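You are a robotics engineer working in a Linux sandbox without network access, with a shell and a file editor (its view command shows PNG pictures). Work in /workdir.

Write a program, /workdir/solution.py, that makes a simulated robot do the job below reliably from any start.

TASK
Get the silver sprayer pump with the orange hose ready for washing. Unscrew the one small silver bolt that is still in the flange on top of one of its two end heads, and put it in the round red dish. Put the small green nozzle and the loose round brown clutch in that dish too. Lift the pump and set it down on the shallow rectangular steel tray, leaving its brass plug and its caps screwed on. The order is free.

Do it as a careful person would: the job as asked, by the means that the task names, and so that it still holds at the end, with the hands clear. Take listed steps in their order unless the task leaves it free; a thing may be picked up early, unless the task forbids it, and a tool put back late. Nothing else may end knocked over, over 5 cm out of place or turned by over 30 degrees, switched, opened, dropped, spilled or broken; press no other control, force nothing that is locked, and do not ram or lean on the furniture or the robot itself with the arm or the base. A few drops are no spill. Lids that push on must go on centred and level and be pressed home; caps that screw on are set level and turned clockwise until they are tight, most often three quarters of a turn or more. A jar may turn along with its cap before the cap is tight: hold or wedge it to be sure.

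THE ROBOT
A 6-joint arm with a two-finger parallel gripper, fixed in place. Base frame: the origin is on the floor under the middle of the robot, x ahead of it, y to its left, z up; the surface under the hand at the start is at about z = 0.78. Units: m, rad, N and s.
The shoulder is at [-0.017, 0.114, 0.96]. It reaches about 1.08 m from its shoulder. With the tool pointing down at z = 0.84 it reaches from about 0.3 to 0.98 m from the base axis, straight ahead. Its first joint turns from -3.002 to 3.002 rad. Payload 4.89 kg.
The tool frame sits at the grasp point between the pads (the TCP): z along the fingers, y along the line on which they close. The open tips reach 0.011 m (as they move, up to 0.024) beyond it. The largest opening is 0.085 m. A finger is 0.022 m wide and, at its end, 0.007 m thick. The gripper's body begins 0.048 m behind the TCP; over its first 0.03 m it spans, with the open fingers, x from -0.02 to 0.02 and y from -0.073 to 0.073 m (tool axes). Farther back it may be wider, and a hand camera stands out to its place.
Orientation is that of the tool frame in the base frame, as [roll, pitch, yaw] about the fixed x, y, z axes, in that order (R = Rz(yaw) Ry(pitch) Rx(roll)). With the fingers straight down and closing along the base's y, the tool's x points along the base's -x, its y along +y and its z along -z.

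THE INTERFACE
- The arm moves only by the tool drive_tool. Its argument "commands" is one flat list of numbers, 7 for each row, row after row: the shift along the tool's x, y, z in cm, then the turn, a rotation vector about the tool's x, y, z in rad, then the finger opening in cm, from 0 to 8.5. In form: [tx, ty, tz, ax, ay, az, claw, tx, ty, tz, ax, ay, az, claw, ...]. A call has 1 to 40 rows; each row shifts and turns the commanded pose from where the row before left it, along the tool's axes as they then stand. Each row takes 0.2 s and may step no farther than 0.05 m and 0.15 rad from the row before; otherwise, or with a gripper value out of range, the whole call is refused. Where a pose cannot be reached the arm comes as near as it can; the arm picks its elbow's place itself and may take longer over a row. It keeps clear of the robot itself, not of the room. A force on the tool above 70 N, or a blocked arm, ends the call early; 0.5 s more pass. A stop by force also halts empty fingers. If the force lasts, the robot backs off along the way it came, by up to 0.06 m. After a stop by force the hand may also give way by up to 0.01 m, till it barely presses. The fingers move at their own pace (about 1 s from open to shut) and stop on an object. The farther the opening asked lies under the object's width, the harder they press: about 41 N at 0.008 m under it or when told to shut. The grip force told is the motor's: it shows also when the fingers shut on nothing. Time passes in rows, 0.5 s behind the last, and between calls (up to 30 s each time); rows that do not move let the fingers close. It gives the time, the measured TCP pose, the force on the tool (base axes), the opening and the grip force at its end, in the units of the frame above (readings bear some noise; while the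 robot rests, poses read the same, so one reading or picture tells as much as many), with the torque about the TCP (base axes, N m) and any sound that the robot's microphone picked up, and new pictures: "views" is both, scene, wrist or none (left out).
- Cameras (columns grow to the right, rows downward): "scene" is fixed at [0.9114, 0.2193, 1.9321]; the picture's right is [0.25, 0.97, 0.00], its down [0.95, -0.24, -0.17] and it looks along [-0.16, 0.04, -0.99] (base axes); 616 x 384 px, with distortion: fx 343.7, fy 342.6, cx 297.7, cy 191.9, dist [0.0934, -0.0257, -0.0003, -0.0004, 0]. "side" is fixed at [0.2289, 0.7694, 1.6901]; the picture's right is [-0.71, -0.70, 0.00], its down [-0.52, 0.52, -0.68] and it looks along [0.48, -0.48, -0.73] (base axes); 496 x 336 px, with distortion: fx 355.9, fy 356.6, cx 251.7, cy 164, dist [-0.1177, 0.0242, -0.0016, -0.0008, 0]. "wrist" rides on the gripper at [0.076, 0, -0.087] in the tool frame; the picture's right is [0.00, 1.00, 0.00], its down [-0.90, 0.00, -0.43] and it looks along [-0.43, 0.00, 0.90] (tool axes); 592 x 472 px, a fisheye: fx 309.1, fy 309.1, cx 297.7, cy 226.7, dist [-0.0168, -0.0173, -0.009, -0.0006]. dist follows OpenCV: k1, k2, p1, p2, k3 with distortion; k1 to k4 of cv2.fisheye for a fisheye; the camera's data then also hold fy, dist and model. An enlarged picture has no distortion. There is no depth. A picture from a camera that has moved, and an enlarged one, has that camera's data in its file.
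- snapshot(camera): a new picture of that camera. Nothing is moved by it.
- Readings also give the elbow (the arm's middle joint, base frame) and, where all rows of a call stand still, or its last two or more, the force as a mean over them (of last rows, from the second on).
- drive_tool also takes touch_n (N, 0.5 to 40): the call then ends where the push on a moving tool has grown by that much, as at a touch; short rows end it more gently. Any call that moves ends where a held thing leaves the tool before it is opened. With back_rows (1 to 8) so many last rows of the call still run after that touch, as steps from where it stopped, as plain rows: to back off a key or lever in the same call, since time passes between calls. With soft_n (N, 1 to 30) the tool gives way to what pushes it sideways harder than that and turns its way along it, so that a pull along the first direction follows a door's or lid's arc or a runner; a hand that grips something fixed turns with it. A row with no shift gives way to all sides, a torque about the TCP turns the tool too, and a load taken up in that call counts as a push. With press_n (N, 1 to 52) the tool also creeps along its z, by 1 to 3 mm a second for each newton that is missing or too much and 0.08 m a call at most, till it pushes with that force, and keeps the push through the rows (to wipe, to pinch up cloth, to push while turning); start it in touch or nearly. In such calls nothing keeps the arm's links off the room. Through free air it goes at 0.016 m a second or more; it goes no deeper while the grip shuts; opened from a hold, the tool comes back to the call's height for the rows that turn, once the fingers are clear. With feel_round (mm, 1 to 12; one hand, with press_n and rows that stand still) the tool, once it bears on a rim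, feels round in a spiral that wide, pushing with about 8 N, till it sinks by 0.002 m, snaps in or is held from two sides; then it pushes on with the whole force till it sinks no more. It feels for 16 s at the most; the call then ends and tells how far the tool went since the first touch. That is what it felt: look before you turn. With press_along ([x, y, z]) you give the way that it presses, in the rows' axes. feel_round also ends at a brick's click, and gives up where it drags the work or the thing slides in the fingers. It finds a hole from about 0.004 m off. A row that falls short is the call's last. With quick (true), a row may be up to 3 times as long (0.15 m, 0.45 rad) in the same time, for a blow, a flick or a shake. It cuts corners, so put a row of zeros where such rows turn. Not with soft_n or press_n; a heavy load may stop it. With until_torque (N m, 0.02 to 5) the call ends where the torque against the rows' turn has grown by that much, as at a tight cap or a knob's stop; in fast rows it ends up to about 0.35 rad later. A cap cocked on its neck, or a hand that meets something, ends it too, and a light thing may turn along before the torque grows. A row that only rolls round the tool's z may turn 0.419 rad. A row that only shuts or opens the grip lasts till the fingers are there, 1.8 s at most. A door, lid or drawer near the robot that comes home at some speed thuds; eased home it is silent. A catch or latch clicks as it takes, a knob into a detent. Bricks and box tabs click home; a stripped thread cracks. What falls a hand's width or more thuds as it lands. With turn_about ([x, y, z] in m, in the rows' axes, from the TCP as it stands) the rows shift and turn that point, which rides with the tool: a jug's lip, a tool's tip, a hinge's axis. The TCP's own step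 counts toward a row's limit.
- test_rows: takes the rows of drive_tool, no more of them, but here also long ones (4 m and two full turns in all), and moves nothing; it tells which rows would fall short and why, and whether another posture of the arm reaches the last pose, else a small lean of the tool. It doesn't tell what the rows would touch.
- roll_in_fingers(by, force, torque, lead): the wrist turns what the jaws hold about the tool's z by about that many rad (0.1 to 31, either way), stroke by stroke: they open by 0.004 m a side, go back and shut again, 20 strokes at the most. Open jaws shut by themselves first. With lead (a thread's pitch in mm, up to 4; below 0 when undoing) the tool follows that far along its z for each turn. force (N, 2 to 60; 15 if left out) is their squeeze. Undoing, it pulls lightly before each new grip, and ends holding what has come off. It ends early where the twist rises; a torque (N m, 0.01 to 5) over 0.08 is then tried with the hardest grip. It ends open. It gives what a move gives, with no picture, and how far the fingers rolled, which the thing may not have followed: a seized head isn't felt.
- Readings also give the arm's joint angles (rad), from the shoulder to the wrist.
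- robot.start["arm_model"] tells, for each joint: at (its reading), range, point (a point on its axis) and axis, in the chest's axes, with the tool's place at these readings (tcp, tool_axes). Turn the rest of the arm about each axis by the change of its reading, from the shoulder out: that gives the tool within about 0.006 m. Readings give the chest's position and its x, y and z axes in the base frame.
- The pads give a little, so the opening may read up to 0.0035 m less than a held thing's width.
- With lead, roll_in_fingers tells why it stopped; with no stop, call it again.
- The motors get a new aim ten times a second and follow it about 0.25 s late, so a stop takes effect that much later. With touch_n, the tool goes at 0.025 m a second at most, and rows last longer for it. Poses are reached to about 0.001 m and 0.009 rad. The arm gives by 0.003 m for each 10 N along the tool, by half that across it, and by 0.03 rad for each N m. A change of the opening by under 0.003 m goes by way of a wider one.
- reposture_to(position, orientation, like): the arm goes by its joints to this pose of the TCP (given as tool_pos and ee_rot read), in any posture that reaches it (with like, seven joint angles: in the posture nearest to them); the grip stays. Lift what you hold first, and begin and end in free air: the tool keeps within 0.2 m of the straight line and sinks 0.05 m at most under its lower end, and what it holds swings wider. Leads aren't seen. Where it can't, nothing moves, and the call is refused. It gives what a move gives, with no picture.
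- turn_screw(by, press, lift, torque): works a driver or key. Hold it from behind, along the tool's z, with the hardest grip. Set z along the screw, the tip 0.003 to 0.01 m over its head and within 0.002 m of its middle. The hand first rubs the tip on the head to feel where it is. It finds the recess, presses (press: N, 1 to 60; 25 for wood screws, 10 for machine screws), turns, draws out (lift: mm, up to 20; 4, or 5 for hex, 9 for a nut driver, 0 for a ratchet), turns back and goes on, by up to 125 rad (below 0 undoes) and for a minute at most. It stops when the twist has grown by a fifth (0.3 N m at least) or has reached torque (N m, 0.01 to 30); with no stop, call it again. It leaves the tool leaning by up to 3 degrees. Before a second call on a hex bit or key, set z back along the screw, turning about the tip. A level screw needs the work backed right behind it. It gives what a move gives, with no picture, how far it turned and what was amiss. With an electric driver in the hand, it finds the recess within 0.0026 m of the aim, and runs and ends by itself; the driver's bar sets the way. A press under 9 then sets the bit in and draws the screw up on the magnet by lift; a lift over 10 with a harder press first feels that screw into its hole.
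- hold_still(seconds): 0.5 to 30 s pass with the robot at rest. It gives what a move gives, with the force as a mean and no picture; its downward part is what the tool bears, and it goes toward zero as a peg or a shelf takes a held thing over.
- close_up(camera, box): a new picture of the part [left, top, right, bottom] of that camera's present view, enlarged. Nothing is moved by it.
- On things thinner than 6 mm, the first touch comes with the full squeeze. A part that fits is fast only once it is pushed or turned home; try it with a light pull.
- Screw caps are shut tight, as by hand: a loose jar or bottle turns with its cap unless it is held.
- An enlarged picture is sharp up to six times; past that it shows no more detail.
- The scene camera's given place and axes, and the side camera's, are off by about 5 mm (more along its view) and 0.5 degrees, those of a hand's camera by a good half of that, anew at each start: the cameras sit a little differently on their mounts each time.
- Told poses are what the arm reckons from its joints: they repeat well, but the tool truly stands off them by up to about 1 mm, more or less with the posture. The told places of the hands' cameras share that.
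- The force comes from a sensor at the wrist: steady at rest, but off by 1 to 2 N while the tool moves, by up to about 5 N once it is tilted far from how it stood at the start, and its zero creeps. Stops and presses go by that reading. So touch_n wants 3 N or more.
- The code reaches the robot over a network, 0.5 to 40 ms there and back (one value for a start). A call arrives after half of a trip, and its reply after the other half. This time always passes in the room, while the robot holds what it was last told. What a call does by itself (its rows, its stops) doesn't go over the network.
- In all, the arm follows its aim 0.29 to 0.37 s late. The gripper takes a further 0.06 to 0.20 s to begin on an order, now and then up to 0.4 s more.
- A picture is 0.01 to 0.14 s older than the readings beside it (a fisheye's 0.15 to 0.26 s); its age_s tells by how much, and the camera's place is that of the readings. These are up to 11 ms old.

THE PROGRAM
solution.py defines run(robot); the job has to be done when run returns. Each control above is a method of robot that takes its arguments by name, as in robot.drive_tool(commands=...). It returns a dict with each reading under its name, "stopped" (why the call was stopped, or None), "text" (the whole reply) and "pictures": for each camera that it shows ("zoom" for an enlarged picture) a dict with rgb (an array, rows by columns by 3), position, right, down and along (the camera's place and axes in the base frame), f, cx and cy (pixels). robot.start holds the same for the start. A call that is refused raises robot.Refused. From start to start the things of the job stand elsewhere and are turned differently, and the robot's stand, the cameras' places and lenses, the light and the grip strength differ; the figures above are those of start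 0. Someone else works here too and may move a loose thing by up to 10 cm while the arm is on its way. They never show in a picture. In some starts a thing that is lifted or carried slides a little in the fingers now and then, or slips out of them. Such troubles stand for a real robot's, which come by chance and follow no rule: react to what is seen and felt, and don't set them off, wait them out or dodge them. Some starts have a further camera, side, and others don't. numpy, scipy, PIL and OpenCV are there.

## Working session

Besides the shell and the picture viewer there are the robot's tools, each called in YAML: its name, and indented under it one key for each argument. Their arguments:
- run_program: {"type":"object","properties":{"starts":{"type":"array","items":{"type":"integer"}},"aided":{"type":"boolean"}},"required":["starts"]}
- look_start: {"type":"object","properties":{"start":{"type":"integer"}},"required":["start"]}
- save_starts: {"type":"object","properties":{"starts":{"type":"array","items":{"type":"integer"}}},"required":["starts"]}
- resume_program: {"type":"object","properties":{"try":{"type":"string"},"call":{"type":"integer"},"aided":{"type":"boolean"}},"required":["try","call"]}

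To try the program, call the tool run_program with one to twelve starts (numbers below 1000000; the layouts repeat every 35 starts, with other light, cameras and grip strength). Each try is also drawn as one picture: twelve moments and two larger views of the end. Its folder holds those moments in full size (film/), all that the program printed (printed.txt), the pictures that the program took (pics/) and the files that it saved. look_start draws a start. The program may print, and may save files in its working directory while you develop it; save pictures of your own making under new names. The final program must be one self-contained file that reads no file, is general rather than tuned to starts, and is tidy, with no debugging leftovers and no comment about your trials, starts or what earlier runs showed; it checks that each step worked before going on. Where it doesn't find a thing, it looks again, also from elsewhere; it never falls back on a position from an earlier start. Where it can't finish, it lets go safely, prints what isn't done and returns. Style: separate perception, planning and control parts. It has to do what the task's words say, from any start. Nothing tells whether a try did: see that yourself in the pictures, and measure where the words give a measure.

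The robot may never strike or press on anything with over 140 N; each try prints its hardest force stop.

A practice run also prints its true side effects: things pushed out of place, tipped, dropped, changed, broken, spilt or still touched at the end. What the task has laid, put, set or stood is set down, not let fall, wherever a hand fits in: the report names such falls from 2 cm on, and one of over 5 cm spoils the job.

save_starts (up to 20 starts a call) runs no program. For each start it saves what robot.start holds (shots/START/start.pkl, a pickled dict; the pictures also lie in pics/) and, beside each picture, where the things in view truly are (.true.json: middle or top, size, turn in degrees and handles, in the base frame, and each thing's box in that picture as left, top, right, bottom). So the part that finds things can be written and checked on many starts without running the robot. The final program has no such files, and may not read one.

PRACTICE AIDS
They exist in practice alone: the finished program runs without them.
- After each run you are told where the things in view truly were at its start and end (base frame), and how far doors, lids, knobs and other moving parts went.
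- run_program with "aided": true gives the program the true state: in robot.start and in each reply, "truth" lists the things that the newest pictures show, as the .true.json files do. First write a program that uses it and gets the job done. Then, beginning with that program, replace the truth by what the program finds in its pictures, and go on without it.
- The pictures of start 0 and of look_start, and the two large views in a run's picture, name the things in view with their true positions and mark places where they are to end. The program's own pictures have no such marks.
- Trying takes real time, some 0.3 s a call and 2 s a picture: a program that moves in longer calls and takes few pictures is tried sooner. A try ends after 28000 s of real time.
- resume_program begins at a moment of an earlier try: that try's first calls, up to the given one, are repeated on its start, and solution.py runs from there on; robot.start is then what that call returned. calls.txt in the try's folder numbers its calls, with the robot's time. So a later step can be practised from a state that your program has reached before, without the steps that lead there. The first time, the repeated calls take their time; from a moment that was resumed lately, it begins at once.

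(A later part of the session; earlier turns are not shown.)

```bash
cd /workdir; ls; ls src dev; cat src/p1_geometry.py src/p2_perception.py
```

```text
dev
pics
runs
shots
solution.py
src
start0
v
dev:
ba.py
ba2.py
base.py
cal.pkl
collect.py
core.py
dump.py
e1.py
e10.py
e11.py
e12.py
e13.py
e14.py
e15.py
e16.py
e2.py
e3.py
e4.py
e5.py
e6.py
e7.py
e8.py
e9.py
list.py
m.py
mont.py
ortho.py
t1.py
t2.py
t3.py

src:
p1_geometry.py
p2_perception.py
p2_shapes.py
p3_planning.py
p4_control.py
"""Get the sprayer pump ready for washing.

The loose clutch, the green nozzle and the bolt from the pump's flange go into the red dish,
then the pump is set down in the steel tray. Units are m, rad, N and s, in the base frame.
"""
from dataclasses import dataclass, replace
from functools import cached_property

import cv2
import numpy as np
from scipy.optimize import least_squares
from scipy.spatial.transform import Rotation

MM = 0.001
BENCH = 0.78
UP = np.array([0.0, 0.0, 1.0])


class Trouble(Exception):
    """A step did not go as planned."""


class Slipped(Trouble):
    """What the fingers held has left them."""


# ======================================================================================
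# Geometry
# ======================================================================================

def heading(angle):
    """The level unit vector at this angle from the base's x axis."""
    return np.array([np.cos(angle), np.sin(angle), 0.0])


def bearing(vector):
    return float(np.arctan2(vector[1], vector[0]))


def wrap(angle, period=2 * np.pi):
    return (angle + period / 2) % period - period / 2


def apart(a, b):
    """The level distance between points."""
    return np.linalg.norm(np.asarray(a)[..., :2] - np.asarray(b)[..., :2], axis=-1)


def at_height(point, z):
    return np.array([point[0], point[1], z])


def turned(points, angle):
    return np.asarray(points, float) @ Rotation.from_euler("z", angle).as_matrix().T


@dataclass(frozen=True)
class Pose:
    """A pose of the tool. At yaw 0 the camera is on the robot's side and the fingers close
    along y; a positive lean tips the fingers away from the camera's side."""
    pos: np.ndarray
    yaw: float = 0.0
    lean: float = 0.0

    @property
    def rotation(self):
        return Rotation.from_euler("ZY", [self.yaw, np.pi - self.lean]).as_matrix()

    def point(self, in_tool):
        return self.pos + np.asarray(in_tool, float) @ self.rotation.T

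    def moved(self, shift):
        return replace(self, pos=self.pos + shift)

    def at(self, z):
        return replace(self, pos=at_height(self.pos, z))

    def toward(self, other, part):
        return Pose(self.pos + part * (other.pos - self.pos),
                    self.yaw + part * (other.yaw - self.yaw),
                    self.lean + part * (other.lean - self.lean))

    @staticmethod
    def placing(in_tool, point, yaw, lean=0.0):
        """The pose that brings a point riding with the tool to a point in the room."""
        return Pose(point - Pose(np.zeros(3), yaw, lean).point(in_tool), yaw, lean)


@dataclass(frozen=True)
class Place:
    """Where a thing is: its origin, its turn about the vertical, and how well it matched."""
    pos: np.ndarray
    angle: float = 0.0
    score: float = 0.0

    def point(self, own):
        return self.pos + turned(own, self.angle)

    def own(self, point):
        return turned(np.asarray(point) - self.pos, -self.angle)


# ======================================================================================
# Perception
# ======================================================================================

class View:
    """A picture together with its camera."""

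    def __init__(self, picture, shift=(0, 0, 0), twist=(0, 0, 0), balance=None):
        self.rgb = np.ascontiguousarray(picture["rgb"])
        self.position = np.array(picture["position"]) + shift
        self.axes = Rotation.from_rotvec(twist).apply([picture[axis] for axis in ("right", "down", "along")])
        self.focal = np.array([picture["f"], picture.get("fy") or picture["f"]])
        self.centre = np.array([picture["cx"], picture["cy"]])
        self.fisheye = picture.get("model") == "fisheye"
        self.radial = list(picture.get("dist", ()))[:4 if self.fisheye else 2]
        if balance is None:
            colours = self.rgb[::4, ::4].reshape(-1, 3).astype(np.float32)
            grey = np.median(colours[(colours.max(1) > 60) & (colours.max(1) < 250)], axis=0)
            balance = grey.mean() / grey
        self.balance = balance

    def project(self, points):
        """The pixels of points; those far outside the lens's field get (-1000, -1000)."""
        local = (np.asarray(points) - self.position) @ self.axes.T
        off_axis = np.linalg.norm(local[..., :2], axis=-1, keepdims=True) + 1e-9
        angle = np.arctan2(off_axis, local[..., 2:])
        spread = angle if self.fisheye else np.tan(np.minimum(angle, 1.0))
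        spread = spread * np.polyval([*self.radial[::-1], 1.0], spread ** 2)
        pixels = self.centre + self.focal * local[..., :2] / off_axis * spread
        return np.where(angle < 1.0, pixels, -1000.0)

    def grain(self, point):
        """The size of one pixel at a point."""
        return np.linalg.norm(point - self.position) / self.focal[0]


class Plan:
    """What a view shows, redrawn as a square plan of one level. Cell [i, j] lies i steps
    along x and j steps along y from the corner."""

    def __init__(self, view, centre, cells, step, blur=0.0):
        offsets = step * np.arange(-cells, cells + 1)
        self.points = centre + np.stack(np.meshgrid(offsets, offsets, 0.0, indexing="ij"), -1)[:, :, 0]
        pixels = view.project(self.points).astype(np.float32)
        self.seen = np.all((pixels >= 1) & (pixels <= np.array(view.rgb.shape[1::-1]) - 2), axis=-1)
        grain = view.grain(centre)
        source = cv2.GaussianBlur(view.rgb, (0, 0), max(0.3, 0.35 * step / grain))
        self.rgb = cv2.remap(source, pixels, None, cv2.INTER_LINEAR, borderMode=cv2.BORDER_REPLICATE)
        self.rgb = (self.rgb * view.balance).astype(np.float32)
        self.blur = max(0.7, 0.6 * grain / step, blur / step)
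        self.step = step
        self.layers = {}

    def layer(self, name):
        """How strongly each cell shows a colour (by name) or an edge (by its direction's number)."""
        if name not in self.layers:
            self.layers[name] = np.where(self.seen, self.work_out(name), 0).astype(np.float32)
        return self.layers[name]

    def share(self, name, points):
        """The mean of a layer at these points."""
        cells = np.rint((np.asarray(points) - self.points[0, 0])[:, :2] / self.step).astype(int)
        return float(self.layer(name)[tuple(np.clip(cells, 0, len(self.points) - 1).T)].mean())

    def work_out(self, name):
        if name == "busy":
            return ramp(np.abs(self.edges), 0.3, 0.7)
        if not isinstance(name, str):
            twice = 2 * np.pi * name / DIRECTIONS
            return np.cos(twice) * self.edges.real + np.sin(twice) * self.edges.imag
        red, green, blue = np.moveaxis(self.rgb + 8, -1, 0)
        if name == "red":
            return ramp(1 - green / red, 0.3, 0.5) * ramp((green - blue) / (red - np.minimum(blue, red - 1)), 0.3, 0.15)
        if name == "orange":
            return ramp(1 - blue / red, 0.3, 0.5) * ramp((green - blue) / (red - np.minimum(blue, red - 1)), 0.15, 0.3)
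        if name == "green":
            return ramp(1 - red / green, 0.2, 0.45) * ramp(1 - blue / green, 0.1, 0.25)
        if name == "warm":
            return ramp(1 - blue / red, 0.03, 0.2)
        shade = np.log(red + green + blue)
        span, full = {"light": (8 * MM, 0.4), "ridge": (2 * MM, 0.12)}[name]
        return np.clip((shade - cv2.GaussianBlur(shade, (0, 0), span / self.step)) / full, -1, 1)

    @cached_property
    def edges(self):
        """Edges as complex numbers: twice their direction, with a strength of up to one."""
        shade = cv2.GaussianBlur(np.log(self.rgb + 20), (0, 0), self.blur)
        slope = (np.gradient(shade, axis=0) + 1j * np.gradient(shade, axis=1)) * 3 * self.blur
        energy = np.mean(np.abs(slope) ** 2, axis=-1).astype(np.float32)
        size = 2 * int(round(1.5 * self.blur)) + 1
        return np.mean(slope ** 2, axis=-1) / (cv2.dilate(energy, np.ones((size, size))) + 0.1 ** 2)


def ramp(value, zero, one):
    return np.clip((value - zero) / (one - zero), 0, 1)


DIRECTIONS = 16


@dataclass(frozen=True)
class Stroke:
    """Points of a thing, all at one height, where a layer should be high (or, with a
    negative weight, low). Edge points also have the direction across their edge."""
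    layer: str
    points: np.ndarray
    across: np.ndarray
    weight: float


def line(layer, height, corners, count, weight=1.0):
    """Points spread evenly along a line through corners; lengths are in mm."""
    corners = np.array(corners, float) @ [1, 1j]
    sides = np.diff(corners)
    ends = np.concatenate([[0], np.cumsum(np.abs(sides))])
    stations = (np.arange(count) + 0.5) / count * ends[-1]
    points = np.interp(stations, ends, corners)
    across = np.angle(sides[np.searchsorted(ends, stations) - 1]) + np.pi / 2
    return Stroke(layer, MM * np.column_stack([points.real, points.imag, np.full(count, height)]), across, weight)


def ring(layer, height, centre, radius, count, weight=1.0, arc=(0, 360)):
    angles = np.radians(np.linspace(*arc, 2 * count + 1))[1::2]
    points = np.array(centre) + radius * np.column_stack([np.cos(angles), np.sin(angles)])
    return Stroke(layer, MM * np.column_stack([points, np.full(count, height)]), angles, weight)


def box(left, right, low, high):
    return [(left, low), (right, low), (right, high), (left, high), (left, low)]


@dataclass(frozen=True)
class Shape:
    """What a thing looks like from above."""
    name: str
    strokes: list
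    coarse: float
    fine: float
    period: float = 2 * np.pi
    sure: float = 0.5

    @cached_property
    def radius(self):
        return max(apart(stroke.points, (0, 0)).max() for stroke in self.strokes)


def match(view, shape, guess, reach, swing, step, count=1):
    """The best places for a shape within reach and swing of a guess, on a grid of this step."""
    cells, margin = int(np.ceil(reach / step)), int(shape.radius / step) + 2
    plans = {z: Plan(view, guess.pos + z * UP, cells + margin, step, 1.5 * shape.fine)
             for z in {stroke.points[0, 2] for stroke in shape.strokes}}
    swing = min(swing, shape.period / 2)
    angles = guess.angle + np.linspace(-swing, swing, 2 * int(np.ceil(swing * shape.radius / step / 1.5)) + 1)
    size = 2 * cells + 1
    best, best_angle = np.full((size, size), -np.inf, np.float32), np.zeros((size, size))
    for angle in angles:
        total = np.zeros((size, size), np.float32)
        for stroke in shape.strokes:
            plan = plans[stroke.points[0, 2]]
            corners = margin + np.rint(turned(stroke.points, angle)[:, :2] / step).astype(int)
            directions = np.rint((stroke.across + angle) / np.pi * DIRECTIONS).astype(int) % DIRECTIONS
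            part = np.zeros_like(total)
            for (i, j), direction in zip(corners.tolist(), directions.tolist()):
                part += plan.layer(direction if stroke.layer == "edge" else stroke.layer)[i:i + size, j:j + size]
            total += part * np.float32(stroke.weight / len(corners))
        best_angle[total > best] = angle
        best = np.maximum(best, total)
    best /= sum(stroke.weight for stroke in shape.strokes if stroke.weight > 0)
    places = []
    for _ in range(count):
        i, j = np.unravel_index(np.argmax(best), best.shape)
        places.append(Place(guess.pos + step * np.array([i - cells, j - cells, 0]), best_angle[i, j], float(best[i, j])))
        best[max(0, i - margin):i + margin, max(0, j - margin):j + margin] = -np.inf
    return places


def refine(view, shape, place):
    """Sharpens a coarse match. The score is that of the first finer grid."""
    step, scores = shape.coarse, []
    while step > shape.fine:
        reach, step = (1.5 if scores else 2.5) * step, max(step / 2.5, shape.fine)
        place, = match(view, shape, place, reach, reach / shape.radius, step)
        scores.append(place.score)
    return replace(place, score=scores[0])


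def locate(view, shape, guess, reach, swing=np.pi):
    """The best match near a guess, however poor."""
    places = match(view, shape, guess, reach, swing, shape.coarse, count=2)
    return max((refine(view, shape, place) for place in places if place.score > 0.6 * places[0].score or place is places[0]),
               key=lambda place: place.score)


def candidates(view, shape):
    """Likely places of a thing anywhere in an overview, best first."""
    middle = view.position + view.axes[2] * (BENCH - view.position[2]) / view.axes[2, 2]
    middle = at_height((middle + view.position) / 2, BENCH)
    if view.grain(middle) > shape.coarse:
        return []
    places = match(view, shape, Place(middle), min(0.65, 0.8 * (view.position[2] - BENCH)), np.pi, shape.coarse, 3)
    places = sorted((refine(view, shape, place) for place in places), key=lambda place: -place.score)
    return [place for place in places if place.score > 0.7 * shape.sure]


def fit_mount(sightings, pump, mount):
    """The hand camera's shift and twist on its mount, and the pump's place, that best explain
    where the pump's ports were seen. A sighting is (tool axes, view, place seen, port)."""
    def misses(values):
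        place = Place(pump.pos + (*values[:2], 0), pump.angle + values[2])
        errors = [(mount + values[3:]) / np.repeat([2.5 * MM, 0.005], 3)]
        for axes, view, seen, port in sightings:
            ray = Rotation.from_rotvec(axes @ values[6:]).apply(seen.pos + PORT_HEIGHT * UP - view.position)
            eye, target = view.position + axes @ values[3:6], place.point(port) + PORT_HEIGHT * UP
            errors.append((eye + ray * (target[2] - eye[2]) / ray[2] - target)[:2] / (0.2 * MM))
        return np.concatenate(errors)

    values = least_squares(misses, np.zeros(9), x_scale=1 * MM).x
    return mount + values[3:], Place(pump.pos + (*values[:2], 0), pump.angle + values[2], pump.score)


def area_changed(before, after):
    """The area of the patches in which two plans of the dish's floor differ."""
    change = np.abs(np.log(before.rgb + 20) - np.log(after.rgb + 20)).max(axis=-1) > 0.35
    change &= apart(after.points, after.points.mean(axis=(0, 1))) < 68 * MM
    size = int(round(3 * MM / after.step))
    return cv2.morphologyEx(change.astype(np.uint8), cv2.MORPH_OPEN, np.ones((size, size))).sum() * after.step ** 2
```

```bash
cd /workdir; cat src/p2_shapes.py src/p3_planning.py src/p4_control.py
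```

```text
# What the things look like from above, in mm; heights count from the bench.

def both_ways(*strokes):
    """The strokes and their copies turned by half a turn."""
    return [*strokes, *(replace(stroke, points=turned(stroke.points, np.pi), across=stroke.across + np.pi)
                        for stroke in strokes)]


def hexagon(across_flats):
    angles = np.radians(np.arange(30, 391, 60))
    return across_flats / np.sqrt(3) * np.column_stack([np.cos(angles), np.sin(angles)])


PORT_HEIGHT, BOLT_TOP, HOLE_SPACING = 80 * MM, 81.7 * MM, 20.7 * MM

PORT = Shape("port", [
    ring("edge", 77.4, (0, 0), 10.4, 48, 2),
    ring("edge", 83.7, (0, 0), 5.8, 32),
    ring("edge", 83.7, (0, 0), 3.4, 24),
], coarse=0.6 * MM, fine=0.1 * MM, period=0.0)

HEX_HEAD = Shape("bolt head", [line("edge", 81.6, hexagon(9.7), 60)],
                 coarse=0.25 * MM, fine=0.1 * MM, period=np.pi / 3)

EMPTY_HOLE = Shape("empty hole", [ring("edge", 77.1, (0, 0), 2.8, 24)],
                   coarse=0.25 * MM, fine=0.1 * MM, period=0.0)

CLUTCH = Shape("clutch", both_ways(
    ring("edge", 11, (0, 0), 25, 16, 1.5, arc=(33, 153)),
    ring("edge", 11, (16, 0), 3.6, 10),
    line("edge", 11, [(20, 11.5), (13, 11.3), (5, 9), (-4, 9), (-7, 7), (-9, 2), (-9, -2), (-12, -6), (-16, -7.2)], 16, 1.5),
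    ring("light", 11, (0, 0), 20, 8, 1.5, arc=(50, 140)),
    line("light", 11, [(-18, -9), (-10, -7.5), (-7, -4), (-6, 5)], 6, -1),
    ring("light", 11, (16, 0), 1, 2, -0.5),
    ring("busy", 11, (0, 0), 19, 8, -1.5, arc=(45, 150)),
), coarse=2 * MM, fine=0.4 * MM, period=np.pi, sure=0.55)

NOZZLE = Shape("nozzle", [
    line("green", 6, [(-7, 0), (7, 0)], 8),
    line("green", 6, [(2, -2.5), (7, -2.5), (7, 2.5), (2, 2.5)], 8),
    line("green", 6, box(-13, 13, -8, 8), 24, -3),
    line("edge", 6, [(0, -3), (-9, -3), (-9, 3), (0, 3)], 12, 0.5),
    line("edge", 6, [(0, -4.6), (9, -4.6), (9, 4.6), (0, 4.6)], 12, 0.5),
], coarse=2 * MM, fine=0.3 * MM)

DISH = Shape("dish", [
    ring("red", 28, (0, 0), 76, 48, 2),
    ring("red", 28, (0, 0), 95, 48, -2),
    ring("red", 12, (0, 0), 52, 32),
    ring("edge", 28, (0, 0), 80, 64, 2),
    ring("edge", 28, (0, 0), 75.5, 48),
    ring("edge", 12, (0, 0), 60.5, 48),
], coarse=4 * MM, fine=1 * MM, period=0.0, sure=0.45)

TRAY = Shape("tray", both_ways(
    line("edge", 22, [(-86, 67), (86, 67)], 40, 1.4),
    line("edge", 22, [(94, -59), (94, 59)], 28),
    line("edge", 2, [(-80, 61), (80, 61), (88, 53), (88, -53)], 40, 0.8),
    line("ridge", 22, [(-86, 67), (86, 67), (94, 59), (94, -59), (86, -67)], 70, 2.5),
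), coarse=4 * MM, fine=0.5 * MM, period=np.pi, sure=0.33)

# The pump's x points away from its clutch drum; its origin is midway between the two ports.
PORTS = MM * np.array([[0, -121.1, 0], [0, 121.1, 0]])
PUMP = Shape("pump", [
    line("edge", 77, [(10, -33.7), (-37, -33.7), (-37, 33.7), (10, 33.7)], 24, 2),
    line("edge", 80, box(-27, -3, -24.7, 24.7), 24),
    line("edge", 80, [(-43, -63), (-52.5, -63), (-75.5, -36), (-75.5, 22), (-68, 43.5), (-43, 43.5)], 30, 2),
    line("edge", 84, box(-64, -52.5, -20.5, 15.5), 20),
    line("edge", 90, [(-125.5, -40), (-125.5, 40)], 12),
    line("edge", 90, [(-116.5, -40), (-116.5, 40)], 12),
    line("edge", 77, [(27, -32), (27, 32)], 10, 0.5),
    line("edge", 90, hexagon(22) + (17, 0), 18, 0.5),
    ring("edge", 77, (0, -121.1), 10.4, 14),
    ring("edge", 77, (0, 121.1), 10.4, 14),
    line("orange", 40, [(-71, -98), (-56, -110), (-36, -117)], 10),
    ring("orange", 50, (-99, -80), 7, 8, 0.5),
    ring("warm", 90, (17, 0), 6, 6, 0.5),
], coarse=4 * MM, fine=0.6 * MM, sure=0.33)

# The spanner's origin is the middle of its open jaw, which faces along x.
SPANNER = Shape("10 mm spanner", [
    ring("edge", 6, (0, 0), 11.2, 18, 2, arc=(45, 315)),
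    line("edge", 6, [(9, 5.3), (-2, 5.3), (-4.3, 0), (-2, -5.3), (9, -5.3)], 12, 2),
    line("edge", 4, [(-13, 3.9), (-100, 3.9)], 16),
    line("edge", 4, [(-13, -3.9), (-100, -3.9)], 16),
    ring("light", 6, (0, 0), 8, 8, 2, arc=(60, 300)),
    line("light", 6, [(0, 0), (10, 0)], 4, -1),
    ring("light", 6, (0, 0), 15, 8, -1, arc=(-130, 130)),
], coarse=2 * MM, fine=0.3 * MM, sure=0.62)

LYING_BOLT = Shape("bolt", [
    line("edge", 4, [(-4, -3), (8, -3), (8, 3), (-4, 3)], 18, 2),
    line("edge", 5, [(-4, -5.5), (-8.5, -5.5), (-8.5, 5.5), (-4, 5.5)], 14, 2),
    line("busy", 4, box(-14, 14, -10, 10), 24, -3),
], coarse=1.5 * MM, fine=0.3 * MM)


# ======================================================================================
# Planning
# ======================================================================================

SHOULDER = np.array([0.06, 0.0, 0.96])
CAMERA = np.array([0.076, 0.0, -0.087])
WIDEST = 0.085
FINGER_HALF_WIDTH = 11 * MM
TRAVEL = BENCH + 0.22       # the empty hand passes over everything on the bench at this height
OVER_PUMP = BENCH + 0.105   # the same for the underside of what it holds, and the pump
OVER_RIMS = BENCH + 0.043   # ... and the dish, the tray and loose tools
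OVER_SCREWS = BENCH + 0.0175

SURVEY = [Pose(np.array([x, y, BENCH + 0.34]), yaw, lean) for x, y, yaw, lean in (
    (0.6, 0.3, 0.0, 0.1), (0.85, 0.1, 0.0, 0.25), (0.55, -0.1, -0.3, 0.1),
    (0.72, 0.5, 0.6, 0.25), (0.42, 0.5, 0.9, 0.0), (0.42, 0.15, 0.0, 0.0))]


@dataclass(frozen=True)
class Part:
    """How a thing is taken. A grip is a point on its x axis, the hand's yaw to it and a cost."""
    shape: Shape
    grips: list
    opening: float
    width: float
    held: tuple
    radius: float
    tips: float = 1.3 * MM


def across(spread):
    return [(0.0, half + turn, abs(turn)) for half in (0, np.pi) for turn in (0, -spread, spread)]


LOOSE_CLUTCH = Part(CLUTCH, [(0.0, turn, 0.3 * abs(wrap(turn, np.pi))) for turn in np.radians(range(0, 360, 10))],
                    opening=0.066, width=0.05, held=(0.04, 0.056), radius=26 * MM)
LOOSE_NOZZLE = Part(NOZZLE, across(0.3), opening=0.024, width=0.009, held=(0.004, 0.02), radius=9 * MM)
LOOSE_BOLT = Part(LYING_BOLT, across(0.3), opening=0.026, width=0.01, held=(0.003, 0.019), radius=9 * MM)
LOOSE_SPANNER = Part(SPANNER, [(-0.058, np.pi, 0.0), (-0.048, np.pi, 0.3), (-0.038, np.pi, 0.6)],
                     opening=0.024, width=0.008, held=(0.005, 0.011), radius=11 * MM)
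WHOLE_PUMP = Part(PUMP, [(-0.023, 0.0, 0.0), (-0.023, np.pi, 3.0)],
                  opening=WIDEST, width=0.079, held=(0.074, 0.082), radius=0.15, tips=67 * MM)

# Upright columns that enclose the pump: x, y, radius, height.
PUMP_COLUMNS = MM * np.array([
    (0, 0, 55, 91), (-57, 20, 28, 85), (-57, -38, 28, 85), (-105, 25, 26, 90), (-105, -25, 26, 90),
    (0, 70, 30, 80), (0, -70, 30, 80), (0, 122, 32, 85), (0, -122, 32, 85), (-40, 88, 18, 65),
    (-40, -88, 18, 65), (-45, -114, 12, 48), (-70, -100, 12, 48), (-97, -82, 15, 52)])


def pump_columns(pump):
    columns = PUMP_COLUMNS.copy()
    columns[:, :2] = pump.point(columns[:, :3] * (1, 1, 0))[:, :2]
    columns[:, 3] += pump.pos[2]
    return columns


def clearance(points, columns):
    """The smallest gap between points and columns, sideways or above."""
    sideways = apart(points[:, None], columns) - columns[:, 2]
    return np.maximum(sideways, points[:, None, 2] - columns[:, 3]).min(initial=1.0)


def fingertip(opening):
    """How far the fingertips reach beyond the grasp point."""
    return np.interp(opening, MM * np.array([15, 30, 40, 50, 60, 70, 85]),
                     MM * np.array([24.4, 23.5, 22.5, 20.9, 18.7, 16.1, 10.8]))


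def hand_points(pose, opening):
    """Points on the underside of the fingers, their links, the gripper's body and the camera."""
    half, tip = opening / 2, fingertip(opening)
    corners = [(11 * MM, half, tip), (11 * MM, half + 8 * MM, tip), (14 * MM, half + 16 * MM, tip - 0.035),
               (20 * MM, max(half + 0.031, 0.05), -0.045), (38 * MM, 0.045, -0.078), (38 * MM, 0.0, -0.078)]
    points = [(x * sx, y * sy, z) for x, y, z in corners for sx in (-1, 0, 1) for sy in (-1, 1)]
    points += [CAMERA + (x, y, 0.015) for x in (-0.02, 0.02) for y in (-0.025, 0, 0.025)]
    return pose.point(points)


def natural(yaw, point):
    """The same yaw, counted so that the last joint stays within its range at this point."""
    middle = bearing(point - SHOULDER) - 0.2
    return middle + wrap(yaw - middle)


def stretch(pose):
    """How far the upper arm and forearm must span together, as a share of what they safely can."""
    along = pose.rotation[:, 2]
    wrist = pose.pos - 0.242 * along - SHOULDER
    left = heading(bearing(wrist) + np.arccos(0.134 / max(apart(wrist, (0, 0)), 0.134)))
    inward = np.cross(left, along)
    return np.linalg.norm(wrist + 0.1 * inward / np.linalg.norm(inward) - 0.134 * left) / 0.81


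def reachable(pose):
    return (stretch(pose) <= 1 and apart(pose.pos, SHOULDER) > 0.27
            and abs(pose.yaw - bearing(pose.pos - SHOULDER) + 0.2) < 2.9)


def pulled_in(pose):
    """The pose, brought toward the robot as far as the arm's length demands."""
    while stretch(pose) > 1.003:
        pose = pose.moved(-2 * MM * heading(bearing(pose.pos - SHOULDER)))
    return pose


def viewpoint(point, yaw=None):
    """A pose from which the hand's camera sees a point from above, clear of the fingers."""
    yaw = bearing(point - SHOULDER) if yaw is None else natural(yaw, point)
    for lean in np.arange(0, 0.6, 0.05):
        eye = Pose(np.zeros(3), yaw, lean).point(CAMERA)
        ahead = np.tan(lean + 0.2) * (TRAVEL + eye[2] - point[2])
        pose = Pose(at_height(point - eye - ahead * heading(yaw), TRAVEL), yaw, lean)
        if stretch(pose) <= 1:
            break
    return pose


def reach_for(spot, yaw, width, tips, most=0.7):
    """The most upright pose with the fingertips round a spot and their lowest corner at a height."""
    depth, yaw = fingertip(width), natural(yaw, spot)
    for lean in sorted(np.arange(-most, most + 0.01, 0.025).round(3), key=abs):
        pose = Pose.placing((0, 0, depth - 3 * MM), spot, yaw, lean)
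        pose = pose.at(tips + depth * np.cos(lean) + FINGER_HALF_WIDTH * abs(np.sin(lean)))
        if reachable(pose) and reachable(pose.moved(0.04 * UP)):
            return pose
    return None


def plan_grasp(part, place, view, columns):
    """The grip whose fingers land on the plainest ground, with the hand clear of tall things."""
    ground = Plan(view, place.pos, 130, 1 * MM)
    landing = [(x, side * y, 0) for x in np.linspace(-0.013, 0.013, 9) for side in (-1, 1)
               for y in np.linspace(part.width / 2 + 5 * MM, part.opening / 2 + 10 * MM, 6)]
    choices = []
    for along, turn, cost in part.grips:
        spot = place.point((along, 0, 0))
        pose = reach_for(spot, place.angle + turn, part.width, place.pos[2] + part.tips)
        gap = clearance(hand_points(pose, part.opening), columns) if pose else -1
        if gap > 0:
            cost += 6 * ground.share("busy", spot + turned(landing, pose.yaw)) + 3 * ramp(gap, 15 * MM, 0)
            choices.append((cost + 2 * abs(pose.lean) + 0.1 * abs(pose.yaw - bearing(spot)), pose))
    if not choices:
        raise Trouble(f"the hand cannot get at the {part.shape.name}")
    return min(choices, key=lambda choice: choice[0])[1]


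def plan_release(part, dish, floor, columns):
    """Where to let a part go in the dish: on bare floor if there is any, with the fingertips
    just above the screws that lie there. The forearm runs to the right of the hand, so a hand
    that has to lean does so toward the right, which keeps the forearm in line with the dish."""
    radial, room = bearing(dish.pos - SHOULDER), 50 * MM - part.radius
    grid = np.array([(x, y, 0) for x in np.linspace(-1, 1, 15) for y in np.linspace(-1, 1, 15) if x * x + y * y <= 1])
    choices = []
    for spot in dish.pos + room * grid:
        pose = (reach_for(spot, radial - 0.7, part.width, OVER_SCREWS, most=0.55)
                or reach_for(spot, radial, part.width, OVER_SCREWS))
        if pose:
            gap = clearance(hand_points(pose, part.width + 0.01), columns)
            cover = 1 - floor.share("red", spot + (part.radius + 3 * MM) * grid)
            crowding = ramp(clearance(at_height(spot, BENCH)[None], columns) - part.radius, 8 * MM, -part.radius)
            choices.append((cover + 2 * crowding + 2 * ramp(gap, 4 * MM, -4 * MM) + abs(pose.lean), pose))
    if not choices:
        raise Trouble("the dish is out of reach")
    return min(choices, key=lambda choice: choice[0])[1]


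def plan_route(start, end, opening, hang, radius, columns):
    """Poses that carry a part from start to end as low as the known things in the way allow."""
    load = [(radius * x, radius * y, hang) for x, y in ((1, 0), (-1, 0), (0, 1), (0, -1))]
    poses = [start.toward(end, part) for part in np.linspace(0, 1, int(apart(start.pos, end.pos) / 0.03) + 2)]
    blocked = [clearance(np.vstack([hand_points(pose.at(end.pos[2]), opening), pose.at(end.pos[2]).point(load)]),
                         columns) < 15 * MM for pose in poses]
    return [pose.at(OVER_PUMP + hang if any(blocked[max(0, index - 1):index + 2]) else end.pos[2])
            for index, pose in enumerate(poses)]


def drawing_out(spanner, columns):
    """The shift that gets the spanner out from under anything that overhangs it."""
    body = spanner.point([(x, 0, 0) for x in np.linspace(-0.14, 0, 15)])
    for distance in np.arange(0, 0.12, 0.01):
        if clearance(body + distance * heading(spanner.angle), columns) > 18 * MM:
            break
    return distance * heading(spanner.angle)


# ======================================================================================
# Control
# ======================================================================================

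ROW_TIME = 0.2
FAST, STEADY, SLOW, GENTLE, CREEP = 0.18, 0.07, 0.025, 0.01, 0.004


class Arm:
    """Drives the tool along straight lines and keeps track of the commanded pose."""

    def __init__(self, robot):
        self.robot = robot
        self.reading = robot.start
        self.opening = min(self.width, WIDEST)
        self.take_stock()

    def take_stock(self):
        self.aim, self.aim_axes = self.pose, self.axes

    @property
    def axes(self):
        return Rotation.from_euler("xyz", self.reading["ee_rot"]).as_matrix()

    @property
    def pose(self):
        """The measured pose. The last joint tells which way round the yaw has been reached."""
        axes, joints = self.axes, self.reading["joint angles"]
        rough = joints[0] - joints[-1]
        return Pose(np.array(self.reading["tool_pos"]), rough + wrap(bearing(axes[:, 1]) - np.pi / 2 - rough),
                    wrap(np.arctan2(axes[2, 0], axes[2, 2]) - np.pi))

    @property
    def width(self):
        return self.reading["grip_width"]

    @property
    def load(self):
        """The downward force on the tool."""
        return -self.reading["wrist_force"][2]

    def drive(self, path, **options):
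        """Runs through (pose, opening) pairs, one a row. Returns whether a touch ended it."""
        pivot = options.get("turn_about", (0, 0, 0))
        for first in range(0, len(path), 40):
            commands = []
            for pose, self.opening in path[first:first + 40]:
                back = self.aim_axes.T
                commands += [*(100 * back @ (pose.point(pivot) - self.aim.point(pivot))),
                             *Rotation.from_matrix(back @ pose.rotation).as_rotvec(), 100 * self.opening]
                self.aim, self.aim_axes = pose, pose.rotation
            try:
                self.reading = self.robot.drive_tool(commands=[round(float(c), 7) for c in commands], **options)
            except self.robot.Refused as refusal:
                self.take_stock()
                raise Trouble(f"a move was refused ({refusal})")
            stopped = self.reading["stopped"]
            if not stopped and "press_n" not in options and np.linalg.norm(self.pose.pos - self.aim.pos) > 0.02:
                stopped = "it fell short"
            if stopped or "press_n" in options:
                self.take_stock()
            if stopped and "left the tool" in stopped:
                raise Slipped("what the fingers held has slipped out")
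            if stopped and "touch_n" in options:
                return True
            if stopped:
                raise Trouble(f"the arm was held up ({stopped})")
        return False

    def move(self, *poses, speed=FAST, spin=0.55, opening=None, settle=0, **options):
        opening = self.opening if opening is None else opening
        path, start = [], self.aim
        for end in map(pulled_in, poses):
            time = max(np.linalg.norm(end.pos - start.pos) / speed,
                       np.hypot(end.yaw - start.yaw, end.lean - start.lean) / spin)
            rows = int(np.ceil(time / ROW_TIME - 1e-6))
            path += [(pulled_in(start.toward(end, (row + 1) / rows)), opening) for row in range(rows)]
            start = end
        return self.drive(path + [(start, opening)] * (settle or not path), **options)

    def settle_on(self, pose, within=0.4 * MM):
        """Takes out what is left between the measured pose and this one."""
        pose = pulled_in(pose)
        for _ in range(2):
            twist = Rotation.from_matrix(self.axes.T @ pose.rotation).magnitude()
            if np.linalg.norm(self.pose.pos - pose.pos) > within or twist > 0.012:
                self.take_stock()
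                self.move(pose, speed=SLOW, settle=1)

    def travel(self, pose, opening=None):
        """Goes up, across above everything, and down to a pose."""
        height = max(TRAVEL, min(self.aim.pos[2], pose.pos[2]))
        over = [self.aim.at(max(height, self.aim.pos[2])), pose.at(max(height, pose.pos[2]))]
        near = apart(self.aim.pos, pose.pos) < 0.015 and abs(self.aim.yaw - pose.yaw) < 0.2
        self.move(*([] if near else over), pose, opening=opening, settle=1)
        self.settle_on(pose, within=1.5 * MM)

    def feel(self, pose, force=3.5, speed=GENTLE):
        """Moves toward a pose and stops at a touch. Returns whether there was one."""
        return self.move(pose, speed=speed, touch_n=force)

    def grip(self, opening):
        self.drive([(self.aim, opening)] * 3)
```

```bash
cd /workdir; wc -l dev/*.py; cat dev/base.py; echo ------; cat dev/e12.py
```

```text
   23 dev/ba.py
   26 dev/ba2.py
   76 dev/base.py
   49 dev/collect.py
   52 dev/core.py
   11 dev/dump.py
   32 dev/e1.py
    3 dev/e10.py
   45 dev/e11.py
   31 dev/e12.py
   28 dev/e13.py
   41 dev/e14.py
   46 dev/e15.py
   24 dev/e16.py
   21 dev/e2.py
   32 dev/e3.py
   15 dev/e4.py
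   38 dev/e5.py
   42 dev/e6.py
   28 dev/e7.py
   19 dev/e8.py
   16 dev/e9.py
   12 dev/list.py
   13 dev/m.py
   10 dev/mont.py
   16 dev/ortho.py
   20 dev/t1.py
    5 dev/t2.py
   28 dev/t3.py
  802 total
import numpy as np, cv2, pickle, os, sys, time
from scipy.spatial.transform import Rotation as Rot

def Rof(r): return Rot.from_euler('xyz', r['ee_rot']).as_matrix()
def down(yaw=0.0, lean=0.0):
    """tool down; yaw about base z; lean>0 tips the fingers outward (+x at yaw 0)"""
    R0=np.array([[-1,0,0],[0,1,0],[0,0,-1.]])
    return Rot.from_euler('z',yaw).as_matrix()@Rot.from_euler('y',-lean).as_matrix()@R0
class A:
    def __init__(s,robot):
        s.r=robot; s.last=robot.start; s.claw=min(8.5,max(0,robot.start['grip_width']*100)); s.sync()
    def sync(s): s.cp=s.p; s.cR=s.R
    @property
    def p(s): return np.array(s.last['tool_pos'])
    @property
    def R(s): return Rof(s.last)
    def rows(s,p,R,step=0.04,turn=0.12,claw=None,p0=None,R0=None):
        p0=s.cp if p0 is None else p0; R0=s.cR if R0 is None else R0
        if claw is not None: s.claw=claw
        rv=Rot.from_matrix(R0.T@R).as_rotvec(); d=np.array(p)-p0
        n=int(max(1,np.ceil(np.linalg.norm(d)/step),np.ceil(np.linalg.norm(rv)/turn)))
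        out=[];Rc=R0
        for i in range(n):
            out.append([*(Rc.T@d/n*100),*(rv/n),s.claw]); Rc=Rc@Rot.from_rotvec(rv/n).as_matrix()
        return out
    def drive(s,rows,**k):
        for i in range(0,len(rows),40):
            s.last=s.r.drive_tool(commands=[float(x) for r in rows[i:i+40] for x in r],**k)
            for r in rows[i:i+40]:
                s.cp=s.cp+s.cR@np.array(r[:3])/100; s.cR=s.cR@Rot.from_rotvec(r[3:6]).as_matrix()
            if s.last['stopped'] or 'short' in s.last['text']:
                print('STOP',s.last['text'].split('chest axes')[1].split('\n',1)[-1][:300]); s.sync(); break
        return s.last
    def st(s):
        l=s.last
        return 'p %s yaw %.3f F %s M %s w %s g %s t %s'%(l['tool_pos'],l['ee_rot'][2],l['wrist_force'],l['moment'],l['grip_width'],l['finger_force'],l['t'])+(' '+s.extra() if s.extra() else '')
    def extra(s):
        return ' | '.join(x for x in s.last['text'].split('chest axes')[-1].split('\n')[1:])
    def go(s,p,R=None,step=0.04,turn=0.12,claw=None,quiet=False,**k):
        R=s.cR if R is None else R
        s.drive(s.rows(p,R,step,turn,claw),**k)
        if not quiet: print('go err',np.round((s.p-p)*1000,1),np.round(Rot.from_matrix(s.R.T@R).magnitude(),4),s.st())
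        return s.last
    def grip(s,claw):
        s.claw=claw
        s.drive([[0,0,0,0,0,0,claw]]); print('grip',claw,s.st())
    def truth(s,name,near=None):
        T=[t for t in s.last['truth'] if t['name']==name]
        if near is not None: T.sort(key=lambda t:np.linalg.norm(np.array(t['centre'])-near))
        return T[0] if T else None
    def save(s,name,r):
        pickle.dump({k:v for k,v in r.items()},open(name+'.pkl','wb'))
    def snap(s,cam,name):
        r=s.r.snapshot(camera=cam); s.save(name,r); return r
    def zoom(s,cam,box,name):
        r=s.r.close_up(camera=cam,box=[int(b) for b in box]); s.save(name,r); return r
def project(cam,P):
    P=np.atleast_2d(P)-cam['position']
    x=P@cam['right'];y=P@cam['down'];z=P@cam['along']
    a=x/z;b=y/z; m=cam.get('model'); d=cam.get('dist')
    if m=='fisheye':
        r=np.hypot(x,y);th=np.arctan2(r,z);t2=th*th
        td=th*(1+d[0]*t2+d[1]*t2**2+d[2]*t2**3+d[3]*t2**4)
        a=x/np.maximum(r,1e-9)*td;b=y/np.maximum(r,1e-9)*td
    elif m=='radial':
        r2=a*a+b*b;k=1+d[0]*r2+d[1]*r2*r2+d[4]*r2**3
        a,b=a*k+2*d[2]*a*b+d[3]*(r2+2*a*a),b*k+d[2]*(r2+2*b*b)+2*d[3]*a*b
    return np.stack([cam['f']*a+cam['cx'],cam.get('fy',cam['f'])*b+cam['cy']],-1)
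CAMP=np.array([0.076,0,-0.087]); CAMA=np.array([-0.43,0,0.903])
def lookpose(T,yaw,lean,dist,up=0.0):
    R=down(yaw,lean)
    ax=Rot.from_rotvec([0,up,0]).apply(CAMA)
    return np.array(T)-R@(ax*dist+CAMP),R
def zz(a,cam,c,P,half,name,asp=1.0):
    u=project(c,P)[0]; H,W=c['rgb'].shape[:2]
    return a.zoom(cam,[max(0,u[0]-half*asp),max(0,u[1]-half),min(W,u[0]+half*asp),min(H,u[1]+half)],name)
------
Z=np.array([0,0,1.])
def run(robot):
    a=A(robot)
    pc=np.array(a.truth('sprayer pump')['centre'])
    O=np.array([0.805,0.5305+round((pc[1]-0.525)/0.05)*0.05,0]);u=np.array([0.990,0.139,0]);v=np.array([-0.139,0.990,0])
    B=O+u*0.0215-v*0.1216
    def tr():
        b=a.truth('head bolt',B+Z*0.85);p=a.truth('sprayer pump')
        return 'bolt %s %s %s pump %s %s'%(b['centre'],b['yaw'],b['tilt'],p['centre'][:2],p['yaw'])
    def look(n):
        r=a.snap('wrist','s'); a.last=dict(a.last,truth=r['truth'])
        print('  ',tr())
    off=0.003
    def pose(th,z):
        R=down(0.14+th); return B+Z*z-R[:,0]*off,R
    h=np.pi/6
    a.go(*pose(-h,0.95),claw=1.7,quiet=True)
    a.go(*pose(-h,0.90),quiet=True); look(0)
    z=0.8808
    a.go(*pose(-h,z),step=0.003,quiet=True)
    def call(rows,**k):
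        a.last=robot.drive_tool(commands=[float(x) for r in rows for x in r],turn_about=[off,0,0],**k)
        if a.last['stopped']: print(a.last['stopped'])
    S=lambda c,n=1:[[0,0,0,0,0,0,c]]*n
    call(S(0)+S(0,3)); print(a.st()[:125],tr())
    for i in range(12):
        call([[0,0,0,0,0,-np.pi/36,0]]+S(0,3)); l=a.last
        print(i,l['ee_rot'][2],l['wrist_force'],l['moment'][2],l['grip_width'],l['finger_force'],tr())
    call(S(1.6)+[[0,0,0,0,0,np.pi/9,1.6]]*3)
    a.last=robot.roll_in_fingers(by=-0.5,force=60,torque=1.0); print(a.st(),tr())
    a.last=robot.roll_in_fingers(by=-0.5,force=60,torque=1.0,lead=-1); print(a.st(),tr())
```

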